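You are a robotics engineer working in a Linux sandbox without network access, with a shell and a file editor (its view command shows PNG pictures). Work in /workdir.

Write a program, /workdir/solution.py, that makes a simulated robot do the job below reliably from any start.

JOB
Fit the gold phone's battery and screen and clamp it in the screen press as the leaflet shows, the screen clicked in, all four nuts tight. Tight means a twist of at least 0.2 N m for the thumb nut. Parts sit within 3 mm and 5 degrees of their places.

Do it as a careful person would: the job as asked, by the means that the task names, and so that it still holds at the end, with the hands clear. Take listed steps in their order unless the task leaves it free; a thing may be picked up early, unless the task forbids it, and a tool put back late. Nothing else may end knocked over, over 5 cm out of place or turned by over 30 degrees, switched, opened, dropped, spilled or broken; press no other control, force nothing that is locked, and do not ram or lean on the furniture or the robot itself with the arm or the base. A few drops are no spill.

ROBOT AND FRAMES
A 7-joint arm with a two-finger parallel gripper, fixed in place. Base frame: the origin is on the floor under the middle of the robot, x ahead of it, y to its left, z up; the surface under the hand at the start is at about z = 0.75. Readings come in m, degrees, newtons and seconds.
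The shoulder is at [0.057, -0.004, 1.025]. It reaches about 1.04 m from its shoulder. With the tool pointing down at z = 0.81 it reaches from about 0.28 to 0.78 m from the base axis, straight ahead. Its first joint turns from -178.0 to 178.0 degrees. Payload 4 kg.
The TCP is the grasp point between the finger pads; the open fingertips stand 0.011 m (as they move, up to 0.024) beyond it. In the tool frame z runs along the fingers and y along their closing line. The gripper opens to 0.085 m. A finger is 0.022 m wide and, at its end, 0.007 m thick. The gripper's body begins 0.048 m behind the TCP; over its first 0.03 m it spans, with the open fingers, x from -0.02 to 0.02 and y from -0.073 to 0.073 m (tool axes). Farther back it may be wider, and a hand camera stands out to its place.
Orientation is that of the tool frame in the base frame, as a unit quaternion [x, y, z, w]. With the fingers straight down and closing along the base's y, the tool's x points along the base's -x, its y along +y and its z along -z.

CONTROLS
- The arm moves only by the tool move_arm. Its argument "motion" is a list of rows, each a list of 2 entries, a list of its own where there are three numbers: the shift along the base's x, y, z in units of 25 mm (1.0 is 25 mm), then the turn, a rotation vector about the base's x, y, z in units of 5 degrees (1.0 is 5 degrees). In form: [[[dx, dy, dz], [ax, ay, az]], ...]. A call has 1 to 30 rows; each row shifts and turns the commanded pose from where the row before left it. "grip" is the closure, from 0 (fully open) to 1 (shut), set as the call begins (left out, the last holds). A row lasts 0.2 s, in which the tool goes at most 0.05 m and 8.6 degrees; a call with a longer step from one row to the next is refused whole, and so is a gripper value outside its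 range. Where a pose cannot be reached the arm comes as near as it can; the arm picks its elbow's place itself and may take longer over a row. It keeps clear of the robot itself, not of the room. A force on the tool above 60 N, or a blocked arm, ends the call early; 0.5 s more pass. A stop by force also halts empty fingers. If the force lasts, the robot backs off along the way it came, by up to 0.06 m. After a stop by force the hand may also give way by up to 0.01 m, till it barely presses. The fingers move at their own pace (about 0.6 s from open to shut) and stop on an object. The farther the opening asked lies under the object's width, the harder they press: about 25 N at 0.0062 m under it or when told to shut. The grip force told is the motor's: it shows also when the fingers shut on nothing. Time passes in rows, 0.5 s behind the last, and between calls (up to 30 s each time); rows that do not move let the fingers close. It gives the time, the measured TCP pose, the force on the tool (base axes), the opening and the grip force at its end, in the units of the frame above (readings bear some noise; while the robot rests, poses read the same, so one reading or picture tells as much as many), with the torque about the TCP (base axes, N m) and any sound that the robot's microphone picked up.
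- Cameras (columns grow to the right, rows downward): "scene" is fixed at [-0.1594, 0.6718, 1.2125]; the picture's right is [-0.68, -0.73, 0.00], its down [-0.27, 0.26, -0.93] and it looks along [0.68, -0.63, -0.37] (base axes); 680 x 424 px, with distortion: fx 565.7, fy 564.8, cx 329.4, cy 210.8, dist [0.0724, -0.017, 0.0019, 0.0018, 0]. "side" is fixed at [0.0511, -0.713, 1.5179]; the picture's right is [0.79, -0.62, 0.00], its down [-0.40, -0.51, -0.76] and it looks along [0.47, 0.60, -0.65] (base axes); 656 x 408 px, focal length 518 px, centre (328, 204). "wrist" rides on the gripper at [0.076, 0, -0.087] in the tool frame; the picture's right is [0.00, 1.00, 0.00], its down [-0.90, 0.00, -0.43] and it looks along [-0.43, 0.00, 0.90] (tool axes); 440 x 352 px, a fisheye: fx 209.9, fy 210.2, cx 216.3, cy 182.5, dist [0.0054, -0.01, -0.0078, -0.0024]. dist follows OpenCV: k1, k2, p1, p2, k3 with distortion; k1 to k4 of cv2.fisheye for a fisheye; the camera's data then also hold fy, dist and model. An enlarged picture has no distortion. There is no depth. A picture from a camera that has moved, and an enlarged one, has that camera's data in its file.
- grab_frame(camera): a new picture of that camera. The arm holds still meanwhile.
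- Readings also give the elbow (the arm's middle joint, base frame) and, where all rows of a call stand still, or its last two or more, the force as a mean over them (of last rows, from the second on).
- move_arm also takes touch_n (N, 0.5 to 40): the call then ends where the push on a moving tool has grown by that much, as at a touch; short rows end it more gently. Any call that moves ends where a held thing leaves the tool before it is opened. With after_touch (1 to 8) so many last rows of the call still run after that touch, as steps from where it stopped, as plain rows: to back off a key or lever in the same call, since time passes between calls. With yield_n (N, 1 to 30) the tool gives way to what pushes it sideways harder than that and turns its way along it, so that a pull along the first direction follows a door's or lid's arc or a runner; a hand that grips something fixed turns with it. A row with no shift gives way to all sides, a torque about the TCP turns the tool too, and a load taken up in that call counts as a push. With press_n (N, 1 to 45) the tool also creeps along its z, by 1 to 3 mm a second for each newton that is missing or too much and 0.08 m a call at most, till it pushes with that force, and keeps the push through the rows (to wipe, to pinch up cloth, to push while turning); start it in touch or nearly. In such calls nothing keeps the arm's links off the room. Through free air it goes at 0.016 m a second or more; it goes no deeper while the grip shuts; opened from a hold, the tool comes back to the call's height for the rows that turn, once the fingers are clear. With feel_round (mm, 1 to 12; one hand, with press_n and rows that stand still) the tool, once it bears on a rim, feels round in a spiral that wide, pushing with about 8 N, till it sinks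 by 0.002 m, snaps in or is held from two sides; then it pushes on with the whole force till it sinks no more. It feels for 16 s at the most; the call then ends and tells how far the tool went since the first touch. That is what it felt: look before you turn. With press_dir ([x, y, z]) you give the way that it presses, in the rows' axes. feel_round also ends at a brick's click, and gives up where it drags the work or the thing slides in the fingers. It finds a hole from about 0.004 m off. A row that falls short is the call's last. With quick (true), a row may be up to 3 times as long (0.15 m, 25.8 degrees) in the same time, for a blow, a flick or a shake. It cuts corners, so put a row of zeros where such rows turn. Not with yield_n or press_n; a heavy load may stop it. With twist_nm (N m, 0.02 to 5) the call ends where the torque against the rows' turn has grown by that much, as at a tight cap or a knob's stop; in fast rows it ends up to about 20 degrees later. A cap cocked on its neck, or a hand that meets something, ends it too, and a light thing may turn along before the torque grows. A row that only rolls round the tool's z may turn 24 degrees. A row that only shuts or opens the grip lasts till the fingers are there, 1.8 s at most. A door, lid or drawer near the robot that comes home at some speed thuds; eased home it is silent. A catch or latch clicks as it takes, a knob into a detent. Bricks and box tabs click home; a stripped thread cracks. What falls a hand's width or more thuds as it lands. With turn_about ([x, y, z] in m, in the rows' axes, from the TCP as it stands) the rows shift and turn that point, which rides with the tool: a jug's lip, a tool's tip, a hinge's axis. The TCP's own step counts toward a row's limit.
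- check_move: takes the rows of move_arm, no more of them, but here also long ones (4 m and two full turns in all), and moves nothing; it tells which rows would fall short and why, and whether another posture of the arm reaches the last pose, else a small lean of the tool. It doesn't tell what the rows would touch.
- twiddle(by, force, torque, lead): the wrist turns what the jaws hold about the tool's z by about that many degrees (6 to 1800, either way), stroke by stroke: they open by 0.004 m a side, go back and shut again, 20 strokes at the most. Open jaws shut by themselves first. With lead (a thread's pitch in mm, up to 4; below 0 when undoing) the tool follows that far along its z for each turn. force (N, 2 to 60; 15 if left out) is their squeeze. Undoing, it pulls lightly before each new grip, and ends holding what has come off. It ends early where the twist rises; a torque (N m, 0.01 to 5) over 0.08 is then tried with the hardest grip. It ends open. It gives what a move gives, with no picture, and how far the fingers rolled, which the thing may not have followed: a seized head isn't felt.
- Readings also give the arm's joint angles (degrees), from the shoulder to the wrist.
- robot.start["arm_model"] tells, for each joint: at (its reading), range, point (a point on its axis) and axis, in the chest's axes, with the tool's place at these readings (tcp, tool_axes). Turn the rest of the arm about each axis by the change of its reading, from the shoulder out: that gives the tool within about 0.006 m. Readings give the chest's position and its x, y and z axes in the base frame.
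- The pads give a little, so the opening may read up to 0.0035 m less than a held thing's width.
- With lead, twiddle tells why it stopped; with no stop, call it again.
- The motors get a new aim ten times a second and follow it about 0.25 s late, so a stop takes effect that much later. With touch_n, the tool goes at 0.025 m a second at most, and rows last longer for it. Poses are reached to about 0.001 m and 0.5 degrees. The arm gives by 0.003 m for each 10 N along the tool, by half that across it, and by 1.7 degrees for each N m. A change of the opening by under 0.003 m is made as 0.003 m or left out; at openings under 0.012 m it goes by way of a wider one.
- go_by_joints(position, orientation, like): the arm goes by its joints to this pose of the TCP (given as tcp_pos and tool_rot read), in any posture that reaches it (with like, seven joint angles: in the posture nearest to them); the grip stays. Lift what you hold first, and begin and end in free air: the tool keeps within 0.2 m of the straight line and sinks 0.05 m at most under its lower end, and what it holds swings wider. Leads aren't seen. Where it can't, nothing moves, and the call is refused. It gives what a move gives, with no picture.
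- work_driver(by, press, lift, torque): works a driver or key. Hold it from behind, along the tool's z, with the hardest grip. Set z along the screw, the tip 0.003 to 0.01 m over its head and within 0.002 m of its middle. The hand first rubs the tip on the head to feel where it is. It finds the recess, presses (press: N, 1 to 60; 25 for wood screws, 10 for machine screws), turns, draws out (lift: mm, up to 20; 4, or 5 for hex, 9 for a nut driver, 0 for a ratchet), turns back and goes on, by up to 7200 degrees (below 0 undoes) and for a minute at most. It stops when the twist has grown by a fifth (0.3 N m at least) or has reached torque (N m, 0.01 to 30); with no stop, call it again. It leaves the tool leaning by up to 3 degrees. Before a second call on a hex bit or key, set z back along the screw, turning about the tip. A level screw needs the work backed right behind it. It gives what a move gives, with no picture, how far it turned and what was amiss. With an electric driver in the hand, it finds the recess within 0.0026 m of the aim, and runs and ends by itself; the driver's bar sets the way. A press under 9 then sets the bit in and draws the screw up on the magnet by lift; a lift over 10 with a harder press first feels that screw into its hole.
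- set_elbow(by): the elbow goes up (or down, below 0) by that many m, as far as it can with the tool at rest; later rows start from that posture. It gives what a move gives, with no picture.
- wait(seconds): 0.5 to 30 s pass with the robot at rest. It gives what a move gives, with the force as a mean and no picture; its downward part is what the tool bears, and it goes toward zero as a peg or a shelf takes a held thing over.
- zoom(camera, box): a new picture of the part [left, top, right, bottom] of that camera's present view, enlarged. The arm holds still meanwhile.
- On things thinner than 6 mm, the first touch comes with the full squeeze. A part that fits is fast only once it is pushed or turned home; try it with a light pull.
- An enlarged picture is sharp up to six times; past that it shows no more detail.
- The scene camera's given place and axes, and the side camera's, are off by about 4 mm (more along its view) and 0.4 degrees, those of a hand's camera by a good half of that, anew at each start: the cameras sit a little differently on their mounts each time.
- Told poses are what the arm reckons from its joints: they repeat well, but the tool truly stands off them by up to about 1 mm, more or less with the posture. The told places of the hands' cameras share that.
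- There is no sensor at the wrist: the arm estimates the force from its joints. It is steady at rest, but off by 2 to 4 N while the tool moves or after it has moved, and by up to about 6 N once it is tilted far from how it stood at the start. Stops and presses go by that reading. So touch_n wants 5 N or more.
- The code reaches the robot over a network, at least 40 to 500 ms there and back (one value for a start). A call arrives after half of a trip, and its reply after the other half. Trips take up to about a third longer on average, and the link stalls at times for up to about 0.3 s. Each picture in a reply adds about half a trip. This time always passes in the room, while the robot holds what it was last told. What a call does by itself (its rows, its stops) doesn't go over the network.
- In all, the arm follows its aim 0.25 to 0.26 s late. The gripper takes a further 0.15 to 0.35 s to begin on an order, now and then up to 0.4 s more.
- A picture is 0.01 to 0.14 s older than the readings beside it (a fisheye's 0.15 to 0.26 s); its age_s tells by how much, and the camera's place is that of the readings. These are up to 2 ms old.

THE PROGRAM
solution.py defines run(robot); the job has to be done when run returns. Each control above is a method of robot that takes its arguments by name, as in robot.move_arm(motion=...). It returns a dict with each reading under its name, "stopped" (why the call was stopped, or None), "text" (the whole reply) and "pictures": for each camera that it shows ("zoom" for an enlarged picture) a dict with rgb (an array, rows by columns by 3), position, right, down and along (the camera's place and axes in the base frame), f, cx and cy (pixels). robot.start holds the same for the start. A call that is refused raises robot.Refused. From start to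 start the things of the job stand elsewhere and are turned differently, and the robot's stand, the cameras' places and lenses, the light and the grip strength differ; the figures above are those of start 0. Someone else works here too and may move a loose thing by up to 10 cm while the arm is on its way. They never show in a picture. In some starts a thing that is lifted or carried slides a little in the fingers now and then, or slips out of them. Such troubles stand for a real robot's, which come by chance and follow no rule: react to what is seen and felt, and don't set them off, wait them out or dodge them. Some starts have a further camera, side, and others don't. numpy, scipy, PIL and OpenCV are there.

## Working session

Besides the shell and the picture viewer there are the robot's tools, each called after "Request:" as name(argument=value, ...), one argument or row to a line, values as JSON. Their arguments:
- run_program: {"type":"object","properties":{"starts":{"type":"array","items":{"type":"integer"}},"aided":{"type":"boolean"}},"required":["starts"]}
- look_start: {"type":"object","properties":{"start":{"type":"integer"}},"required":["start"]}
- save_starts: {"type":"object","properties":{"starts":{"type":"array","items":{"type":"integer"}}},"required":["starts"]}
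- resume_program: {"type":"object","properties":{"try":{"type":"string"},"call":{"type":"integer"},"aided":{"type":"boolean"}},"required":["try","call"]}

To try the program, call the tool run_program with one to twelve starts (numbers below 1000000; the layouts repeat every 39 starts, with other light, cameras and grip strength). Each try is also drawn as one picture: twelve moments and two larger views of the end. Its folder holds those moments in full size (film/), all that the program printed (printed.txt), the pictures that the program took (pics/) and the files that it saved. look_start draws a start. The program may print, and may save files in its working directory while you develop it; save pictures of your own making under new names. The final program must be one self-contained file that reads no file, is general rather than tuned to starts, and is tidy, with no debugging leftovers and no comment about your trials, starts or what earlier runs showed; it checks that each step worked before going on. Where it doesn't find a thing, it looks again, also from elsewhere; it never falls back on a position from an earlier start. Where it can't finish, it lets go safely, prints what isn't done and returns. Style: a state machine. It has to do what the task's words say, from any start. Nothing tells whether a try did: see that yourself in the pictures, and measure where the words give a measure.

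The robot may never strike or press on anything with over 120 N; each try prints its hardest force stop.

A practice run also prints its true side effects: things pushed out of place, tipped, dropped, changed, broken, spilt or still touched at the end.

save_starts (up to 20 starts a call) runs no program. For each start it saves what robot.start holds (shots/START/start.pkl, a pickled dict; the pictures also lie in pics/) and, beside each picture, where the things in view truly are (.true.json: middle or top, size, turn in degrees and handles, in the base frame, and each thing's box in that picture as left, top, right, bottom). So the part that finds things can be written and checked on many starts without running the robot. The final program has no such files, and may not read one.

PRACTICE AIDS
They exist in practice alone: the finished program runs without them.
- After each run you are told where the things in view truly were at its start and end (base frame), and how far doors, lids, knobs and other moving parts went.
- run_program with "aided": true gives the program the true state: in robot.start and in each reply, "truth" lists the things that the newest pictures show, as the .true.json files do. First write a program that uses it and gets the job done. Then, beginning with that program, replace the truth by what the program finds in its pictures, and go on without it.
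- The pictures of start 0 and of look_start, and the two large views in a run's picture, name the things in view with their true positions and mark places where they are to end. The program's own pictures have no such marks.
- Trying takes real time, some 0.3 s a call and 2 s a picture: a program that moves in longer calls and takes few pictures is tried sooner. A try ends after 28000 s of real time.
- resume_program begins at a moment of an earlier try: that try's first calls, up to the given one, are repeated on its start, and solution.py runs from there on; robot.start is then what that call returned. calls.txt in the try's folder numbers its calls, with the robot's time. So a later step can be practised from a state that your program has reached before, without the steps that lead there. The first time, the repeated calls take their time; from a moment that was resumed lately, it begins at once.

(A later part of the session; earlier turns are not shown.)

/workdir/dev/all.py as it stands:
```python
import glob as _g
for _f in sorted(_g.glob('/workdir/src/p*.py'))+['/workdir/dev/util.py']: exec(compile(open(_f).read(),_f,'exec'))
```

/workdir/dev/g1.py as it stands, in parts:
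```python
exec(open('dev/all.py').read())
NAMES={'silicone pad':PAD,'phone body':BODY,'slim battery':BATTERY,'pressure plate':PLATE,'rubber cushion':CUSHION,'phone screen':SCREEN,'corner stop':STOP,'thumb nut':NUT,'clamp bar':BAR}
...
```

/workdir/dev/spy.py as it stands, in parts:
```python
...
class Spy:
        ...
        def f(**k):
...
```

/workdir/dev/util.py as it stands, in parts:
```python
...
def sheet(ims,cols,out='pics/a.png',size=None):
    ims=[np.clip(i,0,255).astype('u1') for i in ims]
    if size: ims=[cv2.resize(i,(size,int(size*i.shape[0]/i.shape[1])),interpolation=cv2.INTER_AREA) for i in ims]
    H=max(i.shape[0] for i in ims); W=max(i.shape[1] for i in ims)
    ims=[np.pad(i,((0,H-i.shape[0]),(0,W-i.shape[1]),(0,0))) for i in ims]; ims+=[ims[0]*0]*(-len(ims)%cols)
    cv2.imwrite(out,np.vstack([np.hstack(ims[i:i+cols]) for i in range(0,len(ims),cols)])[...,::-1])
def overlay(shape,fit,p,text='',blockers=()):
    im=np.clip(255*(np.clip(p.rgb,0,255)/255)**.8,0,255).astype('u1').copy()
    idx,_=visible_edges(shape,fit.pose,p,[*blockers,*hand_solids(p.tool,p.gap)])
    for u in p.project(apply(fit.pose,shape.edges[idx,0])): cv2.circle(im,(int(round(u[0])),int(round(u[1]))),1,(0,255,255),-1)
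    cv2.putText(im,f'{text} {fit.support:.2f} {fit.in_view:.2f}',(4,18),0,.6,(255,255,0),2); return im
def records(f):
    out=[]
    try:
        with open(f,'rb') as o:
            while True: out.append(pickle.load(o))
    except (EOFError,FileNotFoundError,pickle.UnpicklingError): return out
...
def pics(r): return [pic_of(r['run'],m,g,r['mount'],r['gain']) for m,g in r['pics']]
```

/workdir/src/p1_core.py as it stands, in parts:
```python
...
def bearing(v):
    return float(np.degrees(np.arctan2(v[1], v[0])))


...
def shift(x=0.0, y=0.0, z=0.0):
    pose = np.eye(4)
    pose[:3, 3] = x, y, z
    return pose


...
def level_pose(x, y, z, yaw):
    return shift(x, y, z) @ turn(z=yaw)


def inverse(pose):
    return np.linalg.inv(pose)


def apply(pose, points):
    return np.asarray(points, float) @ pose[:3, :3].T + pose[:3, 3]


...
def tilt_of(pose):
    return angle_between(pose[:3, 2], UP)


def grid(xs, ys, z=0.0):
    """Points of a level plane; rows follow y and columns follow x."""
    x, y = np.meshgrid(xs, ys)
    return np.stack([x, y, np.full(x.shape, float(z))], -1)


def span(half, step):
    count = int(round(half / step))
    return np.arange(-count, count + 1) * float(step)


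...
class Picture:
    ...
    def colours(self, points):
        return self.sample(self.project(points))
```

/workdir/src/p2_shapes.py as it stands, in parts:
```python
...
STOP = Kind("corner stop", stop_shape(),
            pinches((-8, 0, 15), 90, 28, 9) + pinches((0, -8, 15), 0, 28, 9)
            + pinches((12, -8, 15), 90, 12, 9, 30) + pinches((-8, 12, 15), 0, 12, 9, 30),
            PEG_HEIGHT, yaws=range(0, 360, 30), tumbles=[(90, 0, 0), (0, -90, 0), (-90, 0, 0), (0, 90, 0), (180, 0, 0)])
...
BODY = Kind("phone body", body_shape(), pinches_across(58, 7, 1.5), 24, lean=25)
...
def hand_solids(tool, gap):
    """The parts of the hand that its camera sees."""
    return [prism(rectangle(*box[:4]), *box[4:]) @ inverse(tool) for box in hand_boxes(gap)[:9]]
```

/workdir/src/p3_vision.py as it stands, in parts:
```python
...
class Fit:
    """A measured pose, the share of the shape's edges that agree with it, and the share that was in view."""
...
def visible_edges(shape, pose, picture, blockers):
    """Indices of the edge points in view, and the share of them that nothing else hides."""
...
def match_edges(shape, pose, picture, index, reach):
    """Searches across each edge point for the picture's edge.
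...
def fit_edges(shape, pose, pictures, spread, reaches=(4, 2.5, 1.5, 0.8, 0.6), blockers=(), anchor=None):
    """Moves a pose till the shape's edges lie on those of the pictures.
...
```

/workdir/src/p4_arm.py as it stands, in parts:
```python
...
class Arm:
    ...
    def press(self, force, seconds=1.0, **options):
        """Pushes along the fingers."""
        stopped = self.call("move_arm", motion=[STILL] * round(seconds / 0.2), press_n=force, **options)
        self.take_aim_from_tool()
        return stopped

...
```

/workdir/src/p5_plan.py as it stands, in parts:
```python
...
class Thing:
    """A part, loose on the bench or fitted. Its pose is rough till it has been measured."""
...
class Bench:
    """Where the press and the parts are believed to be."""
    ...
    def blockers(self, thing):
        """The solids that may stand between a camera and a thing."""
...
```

```bash
cd /workdir && cat > dev/lg.sh <<'E'
#!/bin/bash
# usage: lg.sh run [pattern] : brief log
grep -E "${2:-POSE|HAND|TROUBLE|CAL|SEAT|TOUCH|STOP:}" runs/$1/log.txt | sed -E 's/move_arm motion=//; s/ Tz[-0-9.]+//; s/ q3=.*q7=[-0-9]+//; s/corner //; s/silicone //; s/phone //;s/-0\.0\b/0/g; s/\.0\b//g' | cut -c1-${3:-170}
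E
chmod +x dev/lg.sh; dev/lg.sh 015_start0 'SPOT|CAL' | head -10; dev/lg.sh 015_start0 | head -48
```

```text
  CAL (-0.5 -1.8 -0.4|0.1 -0.1 -0.1) (583.8 -25.2 764.2|0 0 90) guess (-1.8 3 -0.2|0 0 -0.1) 20
  SPOT stop 0.99@86,-104 0.97@350,88 0.96@46,112 0.93@4,170 0.30@80,-80 0.18@50,88
  SPOT pad 0.98@210,76 0.26@130,78 0.26@290,74 0.22@240,34 0.22@182,120 0.22@182,34
  SPOT body 0.88@210,-12 0.65@-422,-124 0.51@-390,-96 0.37@-394,182 0.36@-402,-216 0.33@-402,108
  SPOT battery 0.85@210,-94 0.49@-16,120 0.48@-18,90 0.46@-36,140 0.43@-78,86 0.42@362,40
  SPOT screen 0.80@-206,146 0.25@-378,-132 0.17@-350,-102 0.16@-358,166 0.16@234,216 0.14@-410,-156
  SPOT cushion 0.98@-204,62 0.26@-284,60 0.25@-124,60 0.23@-176,104 0.23@-232,104 0.22@-236,18
  SPOT pressure plate 0.98@-204,-28 0.50@196,206 0.43@360,-64 0.41@276,206 0.39@360,82 0.38@368,170
  SPOT clamp bar 0.83@-358,-128 0.73@-328,176 0.59@6,234 0.54@212,230 0.45@-196,230 0.41@-214,160
  SPOT thumb nut 0.97@366,4 0.95@-48,108 0.93@282,-68 0.91@338,204 0.62@88,0 0.53@182,8
  CAL (-0.5 -1.8 -0.4|0.1 -0.1 -0.1) (583.8 -25.2 764.2|0 0 90) guess (-1.8 3 -0.2|0 0 -0.1) 20
  POSE stop prior (86 -104 -14.2|0 0 0) -> (80.5 -99.7 -13.7|0 -0.1 127.9) 0.95 1.00 0.5s
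  HAND stop (0 -0.7 0|0 0 0)
  SEAT (67.1 -27.5 29.7|0 0 180)
#105 13 touch_n=6 t148.4 (67.3 -27.4 29.3|-0.2 0.2 180) F[-1.1, 1.1, 2.3] g28/24.2 STOP:stopped in row 12: TOUCH 
  POSE stop prior (59.5 -27.5 0|0 0 90) -> (59.6 -27.4 -0.5|0.2 -0.2 90.1) 0.94 1.00 0.4s
  POSE stop prior (46 112 -14.2|0 0 0) -> (41.3 107.6 -13.9|-0.2 -0.1 -179.7) 0.97 1.00 0.6s
  HAND stop (-0.3 0 -1.3|0 3.7 0)
  SEAT (-69.2 -27.5 30.4|0 3.7 180)
#144 13 touch_n=6 t201.4 (-69.3 -27.6 39.1|0.2 3.6 -180) F[-2.4, 0, 0.1] g28/25 STOP:stopped in row 6: TOUCH 
#145 5 press_n=18 feel_round=3 press_dir=[0, 0, -1] t204.3 (-69.3 -26.9 30.6|0.2 3.6 -180) F[-1.8, 0.8, -0.1] g28/24.5 STOP:stopped in row 5: it sank and bears again, or 
  POSE stop prior (-59.5 -27.5 0|0 0 0) -> (-59.3 -27.5 0.1|0.7 -0.1 0.1) 0.91 1.00 0.4s
  POSE stop prior (4 170 -14.2|0 0 0) -> (10 166.4 -13.4|0.1 -0.1 -74.4) 0.95 1.00 0.5s
  HAND stop (-0.9 0.1 0|0 0 0)
  SEAT (66.6 27.6 29.4|0 0 180)
#192 13 touch_n=6 t268.5 (66.3 27.6 29.3|0 0 -180) F[-1.3, 0, 1.9] g28/25.6 STOP:stopped in row 12: TOUCH 
  POSE stop prior (59.5 27.5 0|0 0 -180) -> (59 27 -0.1|0.1 0 179.9) 0.98 1.00 0.6s
  POSE stop prior (350 88 -14.2|0 0 0) -> (346.1 94.2 -10.9|-0.1 -0.1 40.2) 0.91 1.00 0.9s
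  HAND stop (0 -0.1 -0.1|-1.7 0 0)
  SEAT (-68.3 27.5 29.2|0 1.7 -180)
#244 13 touch_n=6 t336.7 (-68.4 27.7 29.9|0.3 1.6 180) F[-2.3, -0.9, 1] g28/25.2 STOP:stopped in row 12: TOUCH 
  POSE stop prior (-59.5 27.5 0|0 0 -90) -> (-59.4 27.2 0|0.1 -0.2 -90.2) 0.98 1.00 0.4s
  POSE pad prior (210 76 -3.2|0 0 0) -> (210 76.9 -2.6|0.5 0 0) 0.97 1.00 0.1s
  HAND pad (0 0 0|0 0 0)
  SEAT (-0.1 0 20|0 0 180)
#290 24 touch_n=6 t398.5 (-0.4 -0.2 20.2|0.2 -0.1 -179.7) F[-1.8, -0.8, 1.1] g58/24.5 STOP:stopped in row 23: TOUCH 
  POSE pad prior (0 0 0|0 0 0) -> (-0.2 0 1|-4.6 0 0.3) 0.86 0.76 0.1s
!! TROUBLE in verify the pad does not lie in its place
  POSE pad prior (0 0 -3.2|0 0 0) -> (-0.1 -0.2 0.5|-0.3 0.1 0.4) 0.87 0.70 0.1s
#347 2 t480.1 (-0.3 0.5 83.1|0 -0.2 -180) F[0.8, 0, -0.3] g23.5/3.3 STOP:stopped in row 2: the held thing left the tool 
!! TROUBLE in carry a move was stopped: stopped in row 2: the held thing left the tool; the commanded pose is now the measured one
  HAND pad None
#353 15 touch_n=6 t490 (50.3 149.7 9.8|0.1 -0.2 -179.9) F[-1.4, -0.1, 2] g0/19.7 STOP:stopped in row 8: TOUCH 
!! TROUBLE in park the pad is not in the fingers
  POSE pad prior (0 0 -3.2|0 0 0) -> (0.2 0.5 0.4|-0.6 0.1 -0.4) 0.84 0.76 0.1s
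  HAND pad (0.1 -0.1 0|0 0 0.1)
  SEAT (-0.1 0.1 20.3|0 0 179.9)
#406 24 touch_n=6 t572.2 (-0.1 -0.3 20.6|0 0 180) F[-1.5, -0.6, 1.7] g58/24.8 STOP:stopped in row 23: TOUCH 
  POSE pad prior (0 0 0|0 0 0) -> (0.1 -0.4 0|0.6 -0.2 0.1) 0.89 0.71 0.1s
  POSE body prior (210 -10 -3.2|0 0 0) -> (210 -11.1 -2.2|0.7 0.5 0.2) 0.83 1.00 0.2s
  HAND body (0 0.1 0|0 0 0.1)
  SEAT (0.2 -0.1 26.1|0 0 -0.1)
#447 20 touch_n=6 t625.2 (0.1 -0.4 26|0 -0.2 0) F[-1.9, 0.9, 1.3] g58/24.6 STOP:stopped in row 20: TOUCH 
  POSE body prior (0 0 5|0 0 0) -> (-0.2 -0.2 5.7|0.6 0.2 0.1) 0.87 0.88 0.2s
  POSE battery prior (210 -94 -3.2|0 0 0) -> (209.7 -93.1 -2.5|0 -1 -0.1) 0.86 1.00 0.1s
  HAND battery (0 0.8 0|0 0 0)
  SEAT (-8.3 6.9 25.7|0 -6 -89.9)
#503 12 touch_n=6 t694.8 (-8.2 6.7 27.6|-0.5 -6 -90.1) F[-0.5, 0, 1.7] g68/24.3 STOP:stopped in row 10: TOUCH 
```

```bash
cd /workdir && dev/lg.sh 015_start0 | sed -n 49,54p; echo; dev/lg.sh 015_start6 '.' 150 | awk '/verify fit pad/{f=1} f' | grep -vE 'wait|zoom|SPOT|grab' | head -34;  echo; dev/lg.sh 015_start12 | grep -A14 -m1 'POSE body'
```

```text
  POSE battery prior (-8.2 6.1 7|0 0 0.1) -> (-8.6 7.1 8.5|-4.2 1 0.5) 0.87 1.00 0.1s
!! TROUBLE in verify the battery does not lie in its place
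  POSE battery prior (-8 6 -3.2|0 0 0) -> (-7.6 6.2 8.2|-3 -4.2 1.1) 0.76 0.41 0.1s
!! TROUBLE in plan the battery cannot be grasped where it lies
  POSE battery prior (118 -4 -3.2|0 0 174) -> (123.3 -6.3 5.5|-0.6 -20.8 -179.7) 0.35 1.00 1.1s
!! TROUBLE in locate the battery is not seen where it was expected

== verify fit pad [4] after #319
#320 1 grip=0 t440.9 (0.3 0.2 89.5|0.2 -0.1 -179.9) F[-1.2, -2.2, -1.4] g85.2/0  
#321 2 t442.2 (5.4 -0.2 79.6|-0.4 0.1 177.4) F[-1.4, -1, -1.6] g85.2/0  
#325 7 t446.6 (103.7 -0.7 80.5|0 -0.3 -137.4) F[-1.4, 0.4, -0.6] g85.2/0.1  
  POSE pad prior (0 0 0|0 0 0) -> (-0.4 -0.2 0.3|4.4 0.1 0) 0.80 0.81 0.1s
!! TROUBLE in verify the pad does not lie in its place
== recover fit pad [4] after #328
#329 4 t450.4 (103.9 0.1 116.1|0 -0.3 -137.6) F[-2.4, 0.5, -2] g85.2/0  
== survey fit pad [4] after #329
#330 1 grip=0 t451.2 (103.9 0.1 115.7|0 -0.3 -137.6) F[-2.3, 0.6, -2.1] g85.2/0.2  
#331 10 t453.9 (-22.9 45 159.4|-0.1 -24.7 -94.6) F[1.3, -0.5, -2.6] g85.2/0  
#335 8 t458.5 (-283.5 -57.3 158.8|-0.3 -25 -114) F[-0.1, -1, 0.6] g84.8/0  
#339 6 t462.6 (-278 160.6 159|0.3 -24.9 -123.2) F[1, -0.1, 0.4] g85.2/0  
#343 7 t467 (-21.9 205.6 158.9|-0.1 -25.2 -96.6) F[1.2, -1, -1.4] g85.2/0.1  
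#347 7 t471.4 (231.1 162.8 158.4|-0.1 -24.9 -65.9) F[-0.2, -0.8, -1.7] g84.8/0.1  
#351 6 t475.5 (233.8 -55.9 158.8|0.1 -24.9 -72.7) F[1.7, -3.8, -0.8] g85.2/0.1  
== locate fit pad [4] after #355
#356 1 grip=0 t494.1 (233.9 -55.8 159.5|0.2 -25.1 -72.7) F[1.7, -3.8, -0.6] g85.2/0.1  
#357 7 t496.6 (20.2 7.5 76.5|-0.1 0 -92.4) F[-0.7, -0.2, 0.6] g85.2/0.1  
#361 7 t500.9 (-4.8 86.9 76.7|0 -0.1 -137.4) F[-1.6, -1, 0.7] g85.2/0  
  POSE pad prior (0 0 -3.3|0 0 0) -> (-0.1 0.5 0.8|-3.4 0.3 0.1) 0.78 0.76 0.1s
== plan fit pad [4] after #363
  GRASP ('(0 0 20.6|0 0 180)', Pinch(point=(0, 0, 2.5), heading=180, width=58, depth=1.3, cost=0), np.float64(72), True)
== pick fit pad [4] after #363
#364 1 grip=0.15 t504 (-4.8 86.8 76.7|0 -0.1 -137.4) F[-1.7, -1, 0.8] g72/0.1  
#365 9 t506.4 (-0.1 4.7 62.9|3.2 -0.3 -179.9) F[-1.8, -1.3, 0.1] g72/0.1  
#370 9 touch_n=8 t512.2 (-0.7 1.7 21.7|3.3 -0.3 -179.8) F[-0.9, -0.7, 0.5] g72/0.1  
#374 1 grip=1 t517.4 (-0.7 8.7 26.2|3.1 -0.2 179.8) F[-15.6, -1.3, 11.5] g39.1/23.9  
#375 4 t518.7 (-0.6 16.8 57.4|1.1 -0.3 179.8) F[-15.4, 0.1, 8.9] g4/22 STOP:stopped in row 3: the held thing left the tool 
!! TROUBLE in pick a move was stopped: stopped in row 3: the held thing left the tool; the commanded pose is now the measured one
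== recover fit pad [4] after #375
#376 4 t519.9 (-0.9 11.1 87.9|2.3 -0.3 179.8) F[-0.4, -1.4, 0.1] g0/21 STOP:stopped in row 4: the held thing left the tool 
!! TROUBLE in recover a move was stopped: stopped in row 4: the held thing left the tool; the commanded pose is now the measured one
== recover fit pad [4] after #376

  POSE body prior (-380 -28 -2.5|0 0 54) -> (-377.2 -23.1 2.3|-13.7 -2.4 56.6) 0.17 0.90 1.3s
!! TROUBLE in locate the body is not seen where it was expected
  POSE body prior (208 -14 -2.5|0 0 0) -> (210 -10.8 -3.2|1.6 0.1 0.1) 0.73 1.00 0.2s
  HAND body (-0.5 0.3 0|0 0 0)
  SEAT (0.5 -0.3 25.4|0 0 -180)
#371 20 touch_n=6 t640.3 (0.4 -0.6 40.3|0.2 0.6 179.8) F[0, 0.5, 1.6] g58/25.7 STOP:stopped in row 10: TOUCH 
  HAND body (0.3 0.1 0.3|0 -4.4 0.1)
  SEAT (1.7 -0.4 25|0 -4.4 180)
#382 20 touch_n=6 t658.9 (1.7 -0.4 25.5|0 -4.1 -179.8) F[0.7, -0.5, 2.7] g58/26 STOP:stopped in row 19: TOUCH 
  POSE body prior (0 0 5|0 0 0) -> (0.4 0.2 5.2|0.8 0 -0.4) 0.87 0.88 0.2s
  POSE battery prior (210 -94 -2.5|0 0 0) -> (209.8 -93.4 -2.6|0.1 -0.5 0) 0.81 1.00 0.1s
  HAND battery (0 1.8 -1.7|1.4 0 0)
  SEAT (-7.5 7.5 27.7|0 -7.4 -90.3)
#418 12 touch_n=6 t716 (-13.6 7 33.2|-0.2 -8.1 -90.6) F[-0.9, -5.4, 6.8] g52.9/9.5 STOP:stopped in row 12: TOUCH 
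#419 4 t717.5 (-27.9 7.4 49|-2.2 -8 -90.8) F[0.2, -0.6, 2] g0/21 STOP:stopped in row 3: the held thing left the tool 
```

```bash
cd /workdir && cat >> dev/util.py <<'E'
def fits(run):
    R=records(f'runs/{run}/fits.pkl')
    for r in R: r['run']=run; r['K']=globals().get(r.get('kind'))
    return R
def bench_at(r):
    b=Bench(r['press']); b.loose=[Thing(globals()[k],p) for k,p in r['loose']]; b.fitted=[Thing(globals()[k],p) for k,p in r['fitted']]
    th=None
    if 'prior' in r: th=[t for t in b.loose+b.fitted if t.kind is r['K'] and np.allclose(t.pose,r['prior'])][0]
    return b,th
def pp(pose, frame=None):
    if frame is not None: pose = inverse(frame) @ pose
    e = Rotation.from_matrix(pose[:3, :3]).as_euler('xyz', degrees=True)
    return ('(%.1f %.1f %.1f|%.1f %.1f %.1f)' % (*pose[:3, 3], *e)).replace('-0.0','0').replace('.0','')
def runs(pat): return sorted([f.split('/')[1] for f in glob.glob(f'runs/{pat}/log.txt')],key=lambda s:(s[:3],int(s.split('start')[1])))
E
cat > dev/v1.py <<'E'
exec(open('dev/all.py').read())
ims=[]
for run,k in (('015_start0','BODY'),('015_start0','BATTERY'),('015_start12','BATTERY')):
    r=[r for r in fits(run) if r.get('kind')==k and r['state']=='verify'][0]; b,th=bench_at(r)
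    body=[t for t in b.fitted+[th] if t.kind is BODY][0]
    for p in pics(r):
        g=grid(span(66,.2),span(33,.2),5.3); im=p.colours(apply(body.pose,g)); im=(255*(im.clip(0,255)/255)**.7).astype('u1').copy()
        for x in range(-60,61,10): cv2.line(im,(int((x+66)*5),0),(int((x+66)*5),8),(255,255,0))
        for y in range(-30,31,10): cv2.line(im,(0,int((y+33)*5)),(8,int((y+33)*5)),(255,255,0))
        cv2.putText(im,str(apply(inverse(body.pose),p.eye).round()),(200,322),0,.45,(0,255,255),1); ims.append(im)
sheet(ims,2)
E
rm -f pics/a.png; python dev/v1.py
```

```text
(no output)
```

View /workdir/pics/a.png

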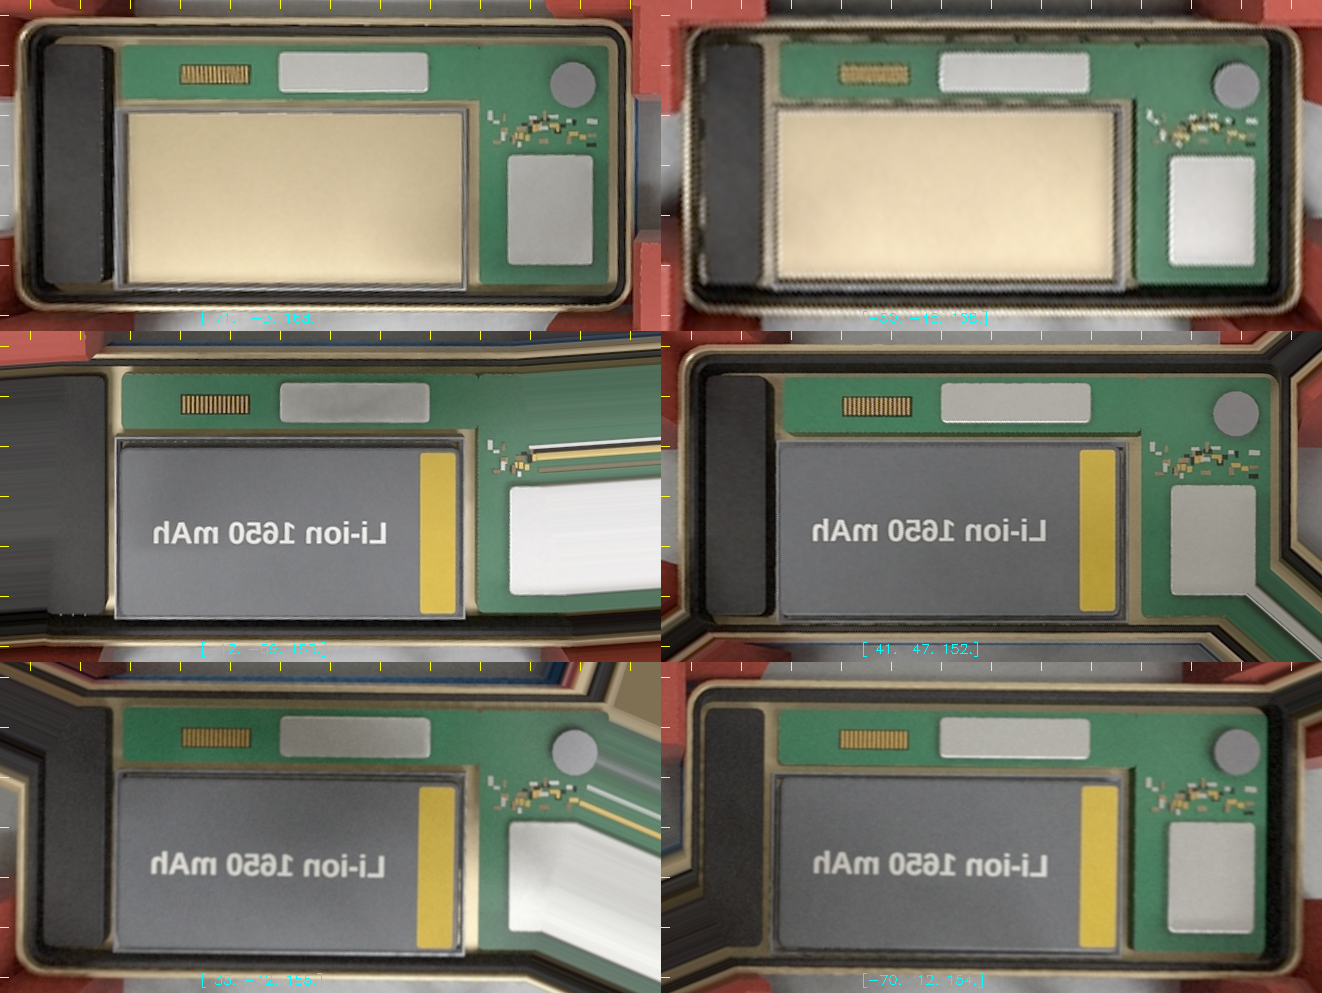

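```bash
cd /workdir && cat > dev/v2.py <<'E'
exec(open('dev/all.py').read())
for run in runs('015_*'):
    seen=set()
    for r in fits(run):
        if r['tag']!='pose' or r['support']<.5 or (r['kind']=='STOP' and tilt_of(r['pose'])<1.5): continue
        b,th=bench_at(r); P=pics(r); bl=b.blockers(th); f=r['pose']
        key=(r['kind'],round(tilt_of(f)/2),round(f[1,3]/50))
        if key in seen: continue
        seen.add(key)
        lv=level_pose(*apply(f,th.shape.middle)-th.shape.middle,bearing(f[:3,0]))
        g=fit_edges(th.shape,lv,P,(5,5,5,.01,.01,5),(2.5,1.5,.8,.6),bl)
        base=apply(inverse(lv),P[0].eye)-apply(inverse(lv),P[1].eye)
        print(run[4:],r['kind'],pp(f,b.press),'%.2f'%r['support'],'level',pp(g.pose,b.press),'%.2f'%g.support,base[:2].round())
E
python dev/v2.py; for s in 6 12; do dev/lg.sh 015_start$s 'SPOT' 100 | head -9; done
```

```text
start0 PAD (210 76.9 -2.6|0.5 0 0) 0.97 level (210 77 -2.6|0 0 0) 0.96 [ 93. -91.]
start0 PAD (-0.2 0 1|-4.6 0 0.3) 0.86 level (-0.1 -0.2 -0.1|0 0 0.3) 0.75 [-118.   58.]
start0 PAD (-0.1 -0.2 0.5|-0.3 0.1 0.4) 0.87 level (-0.2 -0.3 0.4|0 0 0.4) 0.86 [  78. -104.]
start0 PAD (0.2 0.5 0.4|-0.6 0.1 -0.4) 0.84 level (0.2 0.4 0.4|0 0 -0.4) 0.83 [  57. -116.]
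start0 BODY (210 -11.1 -2.2|0.7 0.5 0.2) 0.83 level (210 -10.9 -2.3|0 0 0) 0.83 [ -10. -130.]
start0 BODY (-0.2 -0.2 5.7|0.6 0.2 0.1) 0.87 level (-0.3 -0.2 5.8|0 0 0.1) 0.86 [121.  44.]
start0 BATTERY (209.7 -93.1 -2.5|0 -1 -0.1) 0.86 level (209.6 -93.1 -2.1|0 0 0) 0.82 [119. -11.]
start0 BATTERY (-8.6 7.1 8.5|-4.2 1 0.5) 0.87 level (-8.7 6.6 8.5|0 0 0.2) 0.90 [ -54. -105.]
start0 BATTERY (-7.6 6.2 8.2|-3 -4.2 1.1) 0.76 level (-7.8 6.3 8.2|0 0 1.1) 0.00 [-98. -67.]
start6 PAD (210.3 76.9 -2.3|2 0.2 0.1) 0.82 level (210.2 77.3 -2.4|0 0 0.1) 0.77 [ -10. -128.]
start6 PAD (-0.4 -0.2 0.3|4.4 0.1 0) 0.80 level (-0.5 0.1 0.7|0 0 -0.1) 0.71 [-118.   53.]
start12 PAD (210.3 76.4 -2.2|1.3 0 0) 0.82 level (210.3 76.7 -2.3|0 0 0.1) 0.82 [  46. -121.]
start12 PAD (-0.2 -0.1 0.1|1.2 0 0.3) 0.74 level (-0.2 0 0.2|0 0 0.3) 0.74 [128.   2.]
start12 BODY (210 -10.8 -3.2|1.6 0.1 0.1) 0.73 level (210.1 -11 -2.6|0 0 0.1) 0.73 [  79. -102.]
start12 BODY (0.4 0.2 5.2|0.8 0 -0.4) 0.87 level (0.4 0.2 5.2|0 0 -0.4) 0.86 [-118.   57.]
start12 BATTERY (209.8 -93.4 -2.6|0.1 -0.5 0) 0.81 level (209.8 -93.4 -2.6|0 0 0) 0.81 [ -48. -108.]
start12 BATTERY (-6.9 7.6 8.7|1.8 -2.1 -1.5) 0.76 level (-7 7.6 8.7|0 0 -1.5) 0.00 [-109.  -38.]
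start12 BATTERY (-9.1 8.9 11.8|1.9 5.5 0) 0.78 level (-9.4 9.1 10.6|0 0 0.3) 0.80 [ 23. 114.]
start12 BATTERY (-10 9.2 10.9|11.8 -0.1 0.1) 0.81 level (-10.3 9.3 12.5|0 0 0.1) 0.74 [-36. 109.]
  SPOT stop 0.98@92,166 0.97@322,-42 0.96@344,-130 0.93@6,136 0.24@368,-136 0.20@68,170
  SPOT pad 0.98@210,76 0.26@130,78 0.25@290,80 0.25@240,118 0.22@182,120 0.22@182,34
  SPOT body 0.94@210,-10 0.48@-420,-90 0.43@-396,-42 0.35@-396,-128 0.33@-382,126 0.22@300,214
  SPOT battery 0.86@210,-94 0.48@54,136 0.47@54,106 0.46@84,-100 0.45@102,90 0.44@84,-68
  SPOT screen 0.82@-206,154 0.12@-316,158 0.08@-140,-6 0.08@-384,-80 0.06@-332,198 0.06@-200,194
  SPOT cushion 0.98@-208,68 0.26@-128,66 0.25@-288,68 0.24@-236,110 0.24@-238,26 0.24@-180,110
  SPOT pressure plate 0.98@-208,-20 0.54@234,208 0.44@362,-60 0.42@348,172 0.40@360,62 0.37@-172,184
  SPOT clamp bar 0.88@-318,150 0.69@-336,-102 0.41@428,-54 0.41@426,118 0.40@-214,166 0.39@-208,140
  SPOT thumb nut 0.97@116,-84 0.96@310,214 0.95@84,122 0.93@156,144 0.62@88,0 0.45@236,-94
  SPOT stop 0.99@318,212 0.97@-62,126 0.97@68,96 0.94@316,-40 0.24@72,72 0.18@294,208
  SPOT pad 0.99@210,76 0.26@290,74 0.25@130,76 0.25@178,118 0.24@240,118 0.23@180,34
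  SPOT body 0.78@-380,-28 0.73@208,-12 0.62@-416,62 0.62@-398,118 0.56@-420,-100 0.52@-408,16
  SPOT battery 0.84@210,-94 0.61@118,-0 0.49@32,162 0.48@90,-90 0.48@-0,166 0.44@52,182
  SPOT screen 0.76@-212,154 0.13@62,86 0.12@288,214 0.10@152,-16 0.08@-394,62 0.08@-122,-0
  SPOT cushion 0.98@-208,68 0.26@-288,68 0.26@-128,68 0.25@-178,110 0.24@-240,26 0.24@-238,110
  SPOT pressure plate 0.95@-206,-20 0.55@232,206 0.45@360,-18 0.45@360,70 0.42@216,-14 0.42@-372,-12
  SPOT clamp bar 0.68@254,232 0.68@-352,44 0.53@430,106 0.51@430,-30 0.43@-380,-84 0.40@156,8
  SPOT thumb nut 0.97@120,-72 0.95@360,-92 0.95@20,194 0.65@358,142 0.60@88,0 0.53@224,8
```

```bash
cd /workdir && cat > dev/v3.py <<'E'
exec(open('dev/all.py').read())
ims=[]
for run in ('015_start0','015_start6'):
    r=[r for r in fits(run) if r.get('kind')=='PAD' and r['state']=='verify'][0]; b,th=bench_at(r)
    for p in pics(r): ims.append(overlay(th.shape,Fit(b.press@shift(-.2,0,0),0,0),p,str(apply(inverse(b.press),p.eye).round()),b.blockers(th)))
sheet(ims,2,size=600)
E
rm -f pics/a.png; python dev/v3.py
```

```text
(no output)
```

View /workdir/pics/a.png

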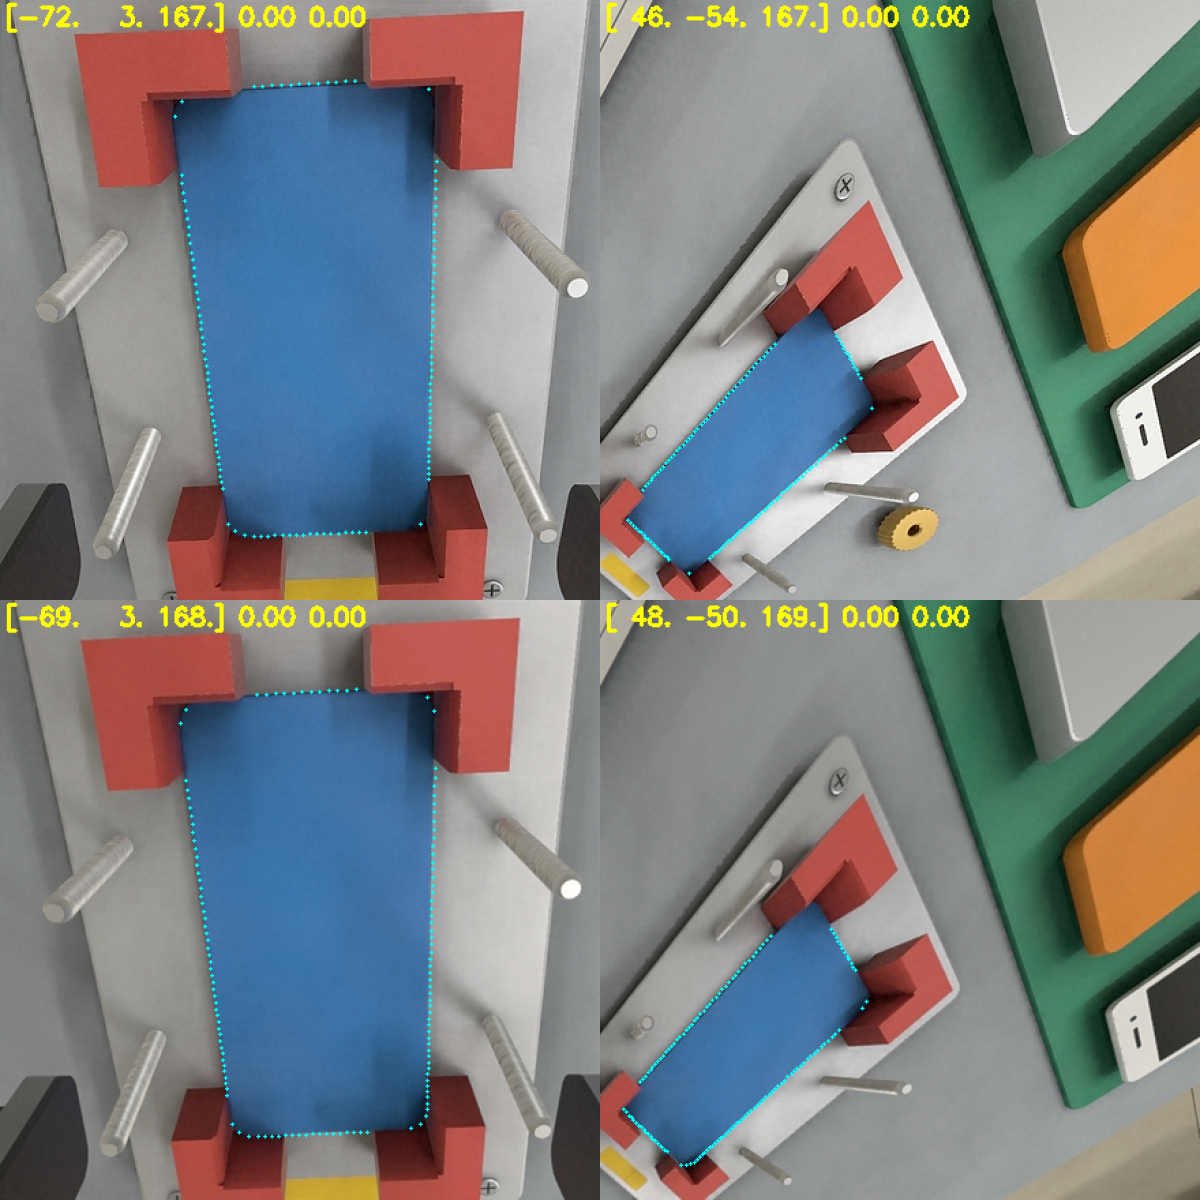

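```bash
cd /workdir && cat > dev/v4.py <<'E'
exec(open('dev/all.py').read())
for run in ('015_start0','015_start6','015_start12'):
  for r in [r for r in fits(run) if r.get('kind')=='PAD' and r['tag']=='pose'][:3]:
    b,th=bench_at(r); pose=b.press@shift(-.2,0,0) if abs(apply(inverse(b.press),th.middle)[0])<9 else level_pose(*r['pose'][:2,3],761,bearing(r['pose'][:3,0]))
    for p in pics(r):
        idx,_=visible_edges(th.shape,pose,p,b.blockers(th)+hand_solids(p.tool,p.gap))
        pts,ac,off,cl,cr=match_edges(th.shape,pose,p,idx,1.5)
        o=[np.median(off[m]) for m in (pts[:,1]<-28,pts[:,1]>28,pts[:,0]<-60,pts[:,0]>60)]
        print(run[4:],p.n,apply(inverse(pose),p.eye).round(),'f%.0f'%p.focal[0],np.round(o,2))
E
python dev/v4.py; grep -E '^#(32[2-8]) ' runs/015_start6/log.txt | cut -c1-100
```

```text
start0 259 [ 27. -67. 167.] f394 [-0.17  0.4   0.24 -0.06]
start0 263 [-66.  24. 167.] f195 [ 0.12 -0.07 -0.12  0.37]
start0 297 [-72.   3. 167.] f512 [ 0.2  -0.22 -0.13  0.47]
start0 301 [ 46. -54. 167.] f203 [-0.61 -0.28  0.34  0.25]
start0 332 [ 18. -70. 164.] f394 [-0.92 -0.    0.22  0.11]
start0 336 [-61.  34. 165.] f190 [ 0.36 -0.52 -0.38  0.35]
start6 289 [-31. -62. 169.] f390 [-1.44  0.85  0.19  0.24]
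start6 293 [-22.  66. 168.] f196 [ 0.12 -0.59  0.15  0.25]
start6 324 [-69.   3. 168.] f497 [ 0.09 -0.25  0.2  -0.03]
start6 328 [ 48. -50. 169.] f202 [ 0.16  0.49  0.6  -0.02]
start6 360 [ 17. -68. 164.] f394 [-1.2   0.17  0.23  0.08]
start6 363 [-60.  36. 165.] f190 [ 0.16 -0.17 -0.29  0.01]
start12 270 [ 48. -50. 169.] f414 [-0.81  0.3   0.21 -0.3 ]
start12 274 [  2.  71. 168.] f198 [-0.12 -0.34  0.02  0.2 ]
start12 304 [ 66. -24. 168.] f478 [ 0.33 -0.57  0.1   0.  ]
start12 308 [-62. -27. 168.] f391 [-0.33  0.09  0.08  0.08]
#322 wait seconds=0.5 t443.3 (5.7 -0.2 79.8|-0.4 0.1 177.6) F[-1.2, -1.0, -1.7] Tz0.08 g85.2/0.1 q3=
#323 wait seconds=0.5 t444.4 (5.7 -0.2 79.7|-0.4 0.1 177.6) F[-1.2, -1.0, -1.5] Tz0.08 g85.2/0.0 q3=
#324 zoom camera=wrist box=[129, 83, 291, 245]
#325 move_arm motion=7 t446.6 (103.7 -0.7 80.5|-0.0 -0.3 -137.4) F[-1.4, 0.4, -0.6] Tz0.27 g85.2/0.1
#326 wait seconds=0.5 t447.7 (103.3 -0.7 80.6|-0.0 -0.3 -137.6) F[-1.5, 0.5, -0.6] Tz0.27 g85.2/0.1 
#327 wait seconds=0.5 t448.8 (103.4 -0.7 80.5|-0.0 -0.3 -137.6) F[-1.5, 0.4, -0.7] Tz0.28 g85.2/0.0 
#328 zoom camera=wrist box=[211, 12, 376, 178]
```

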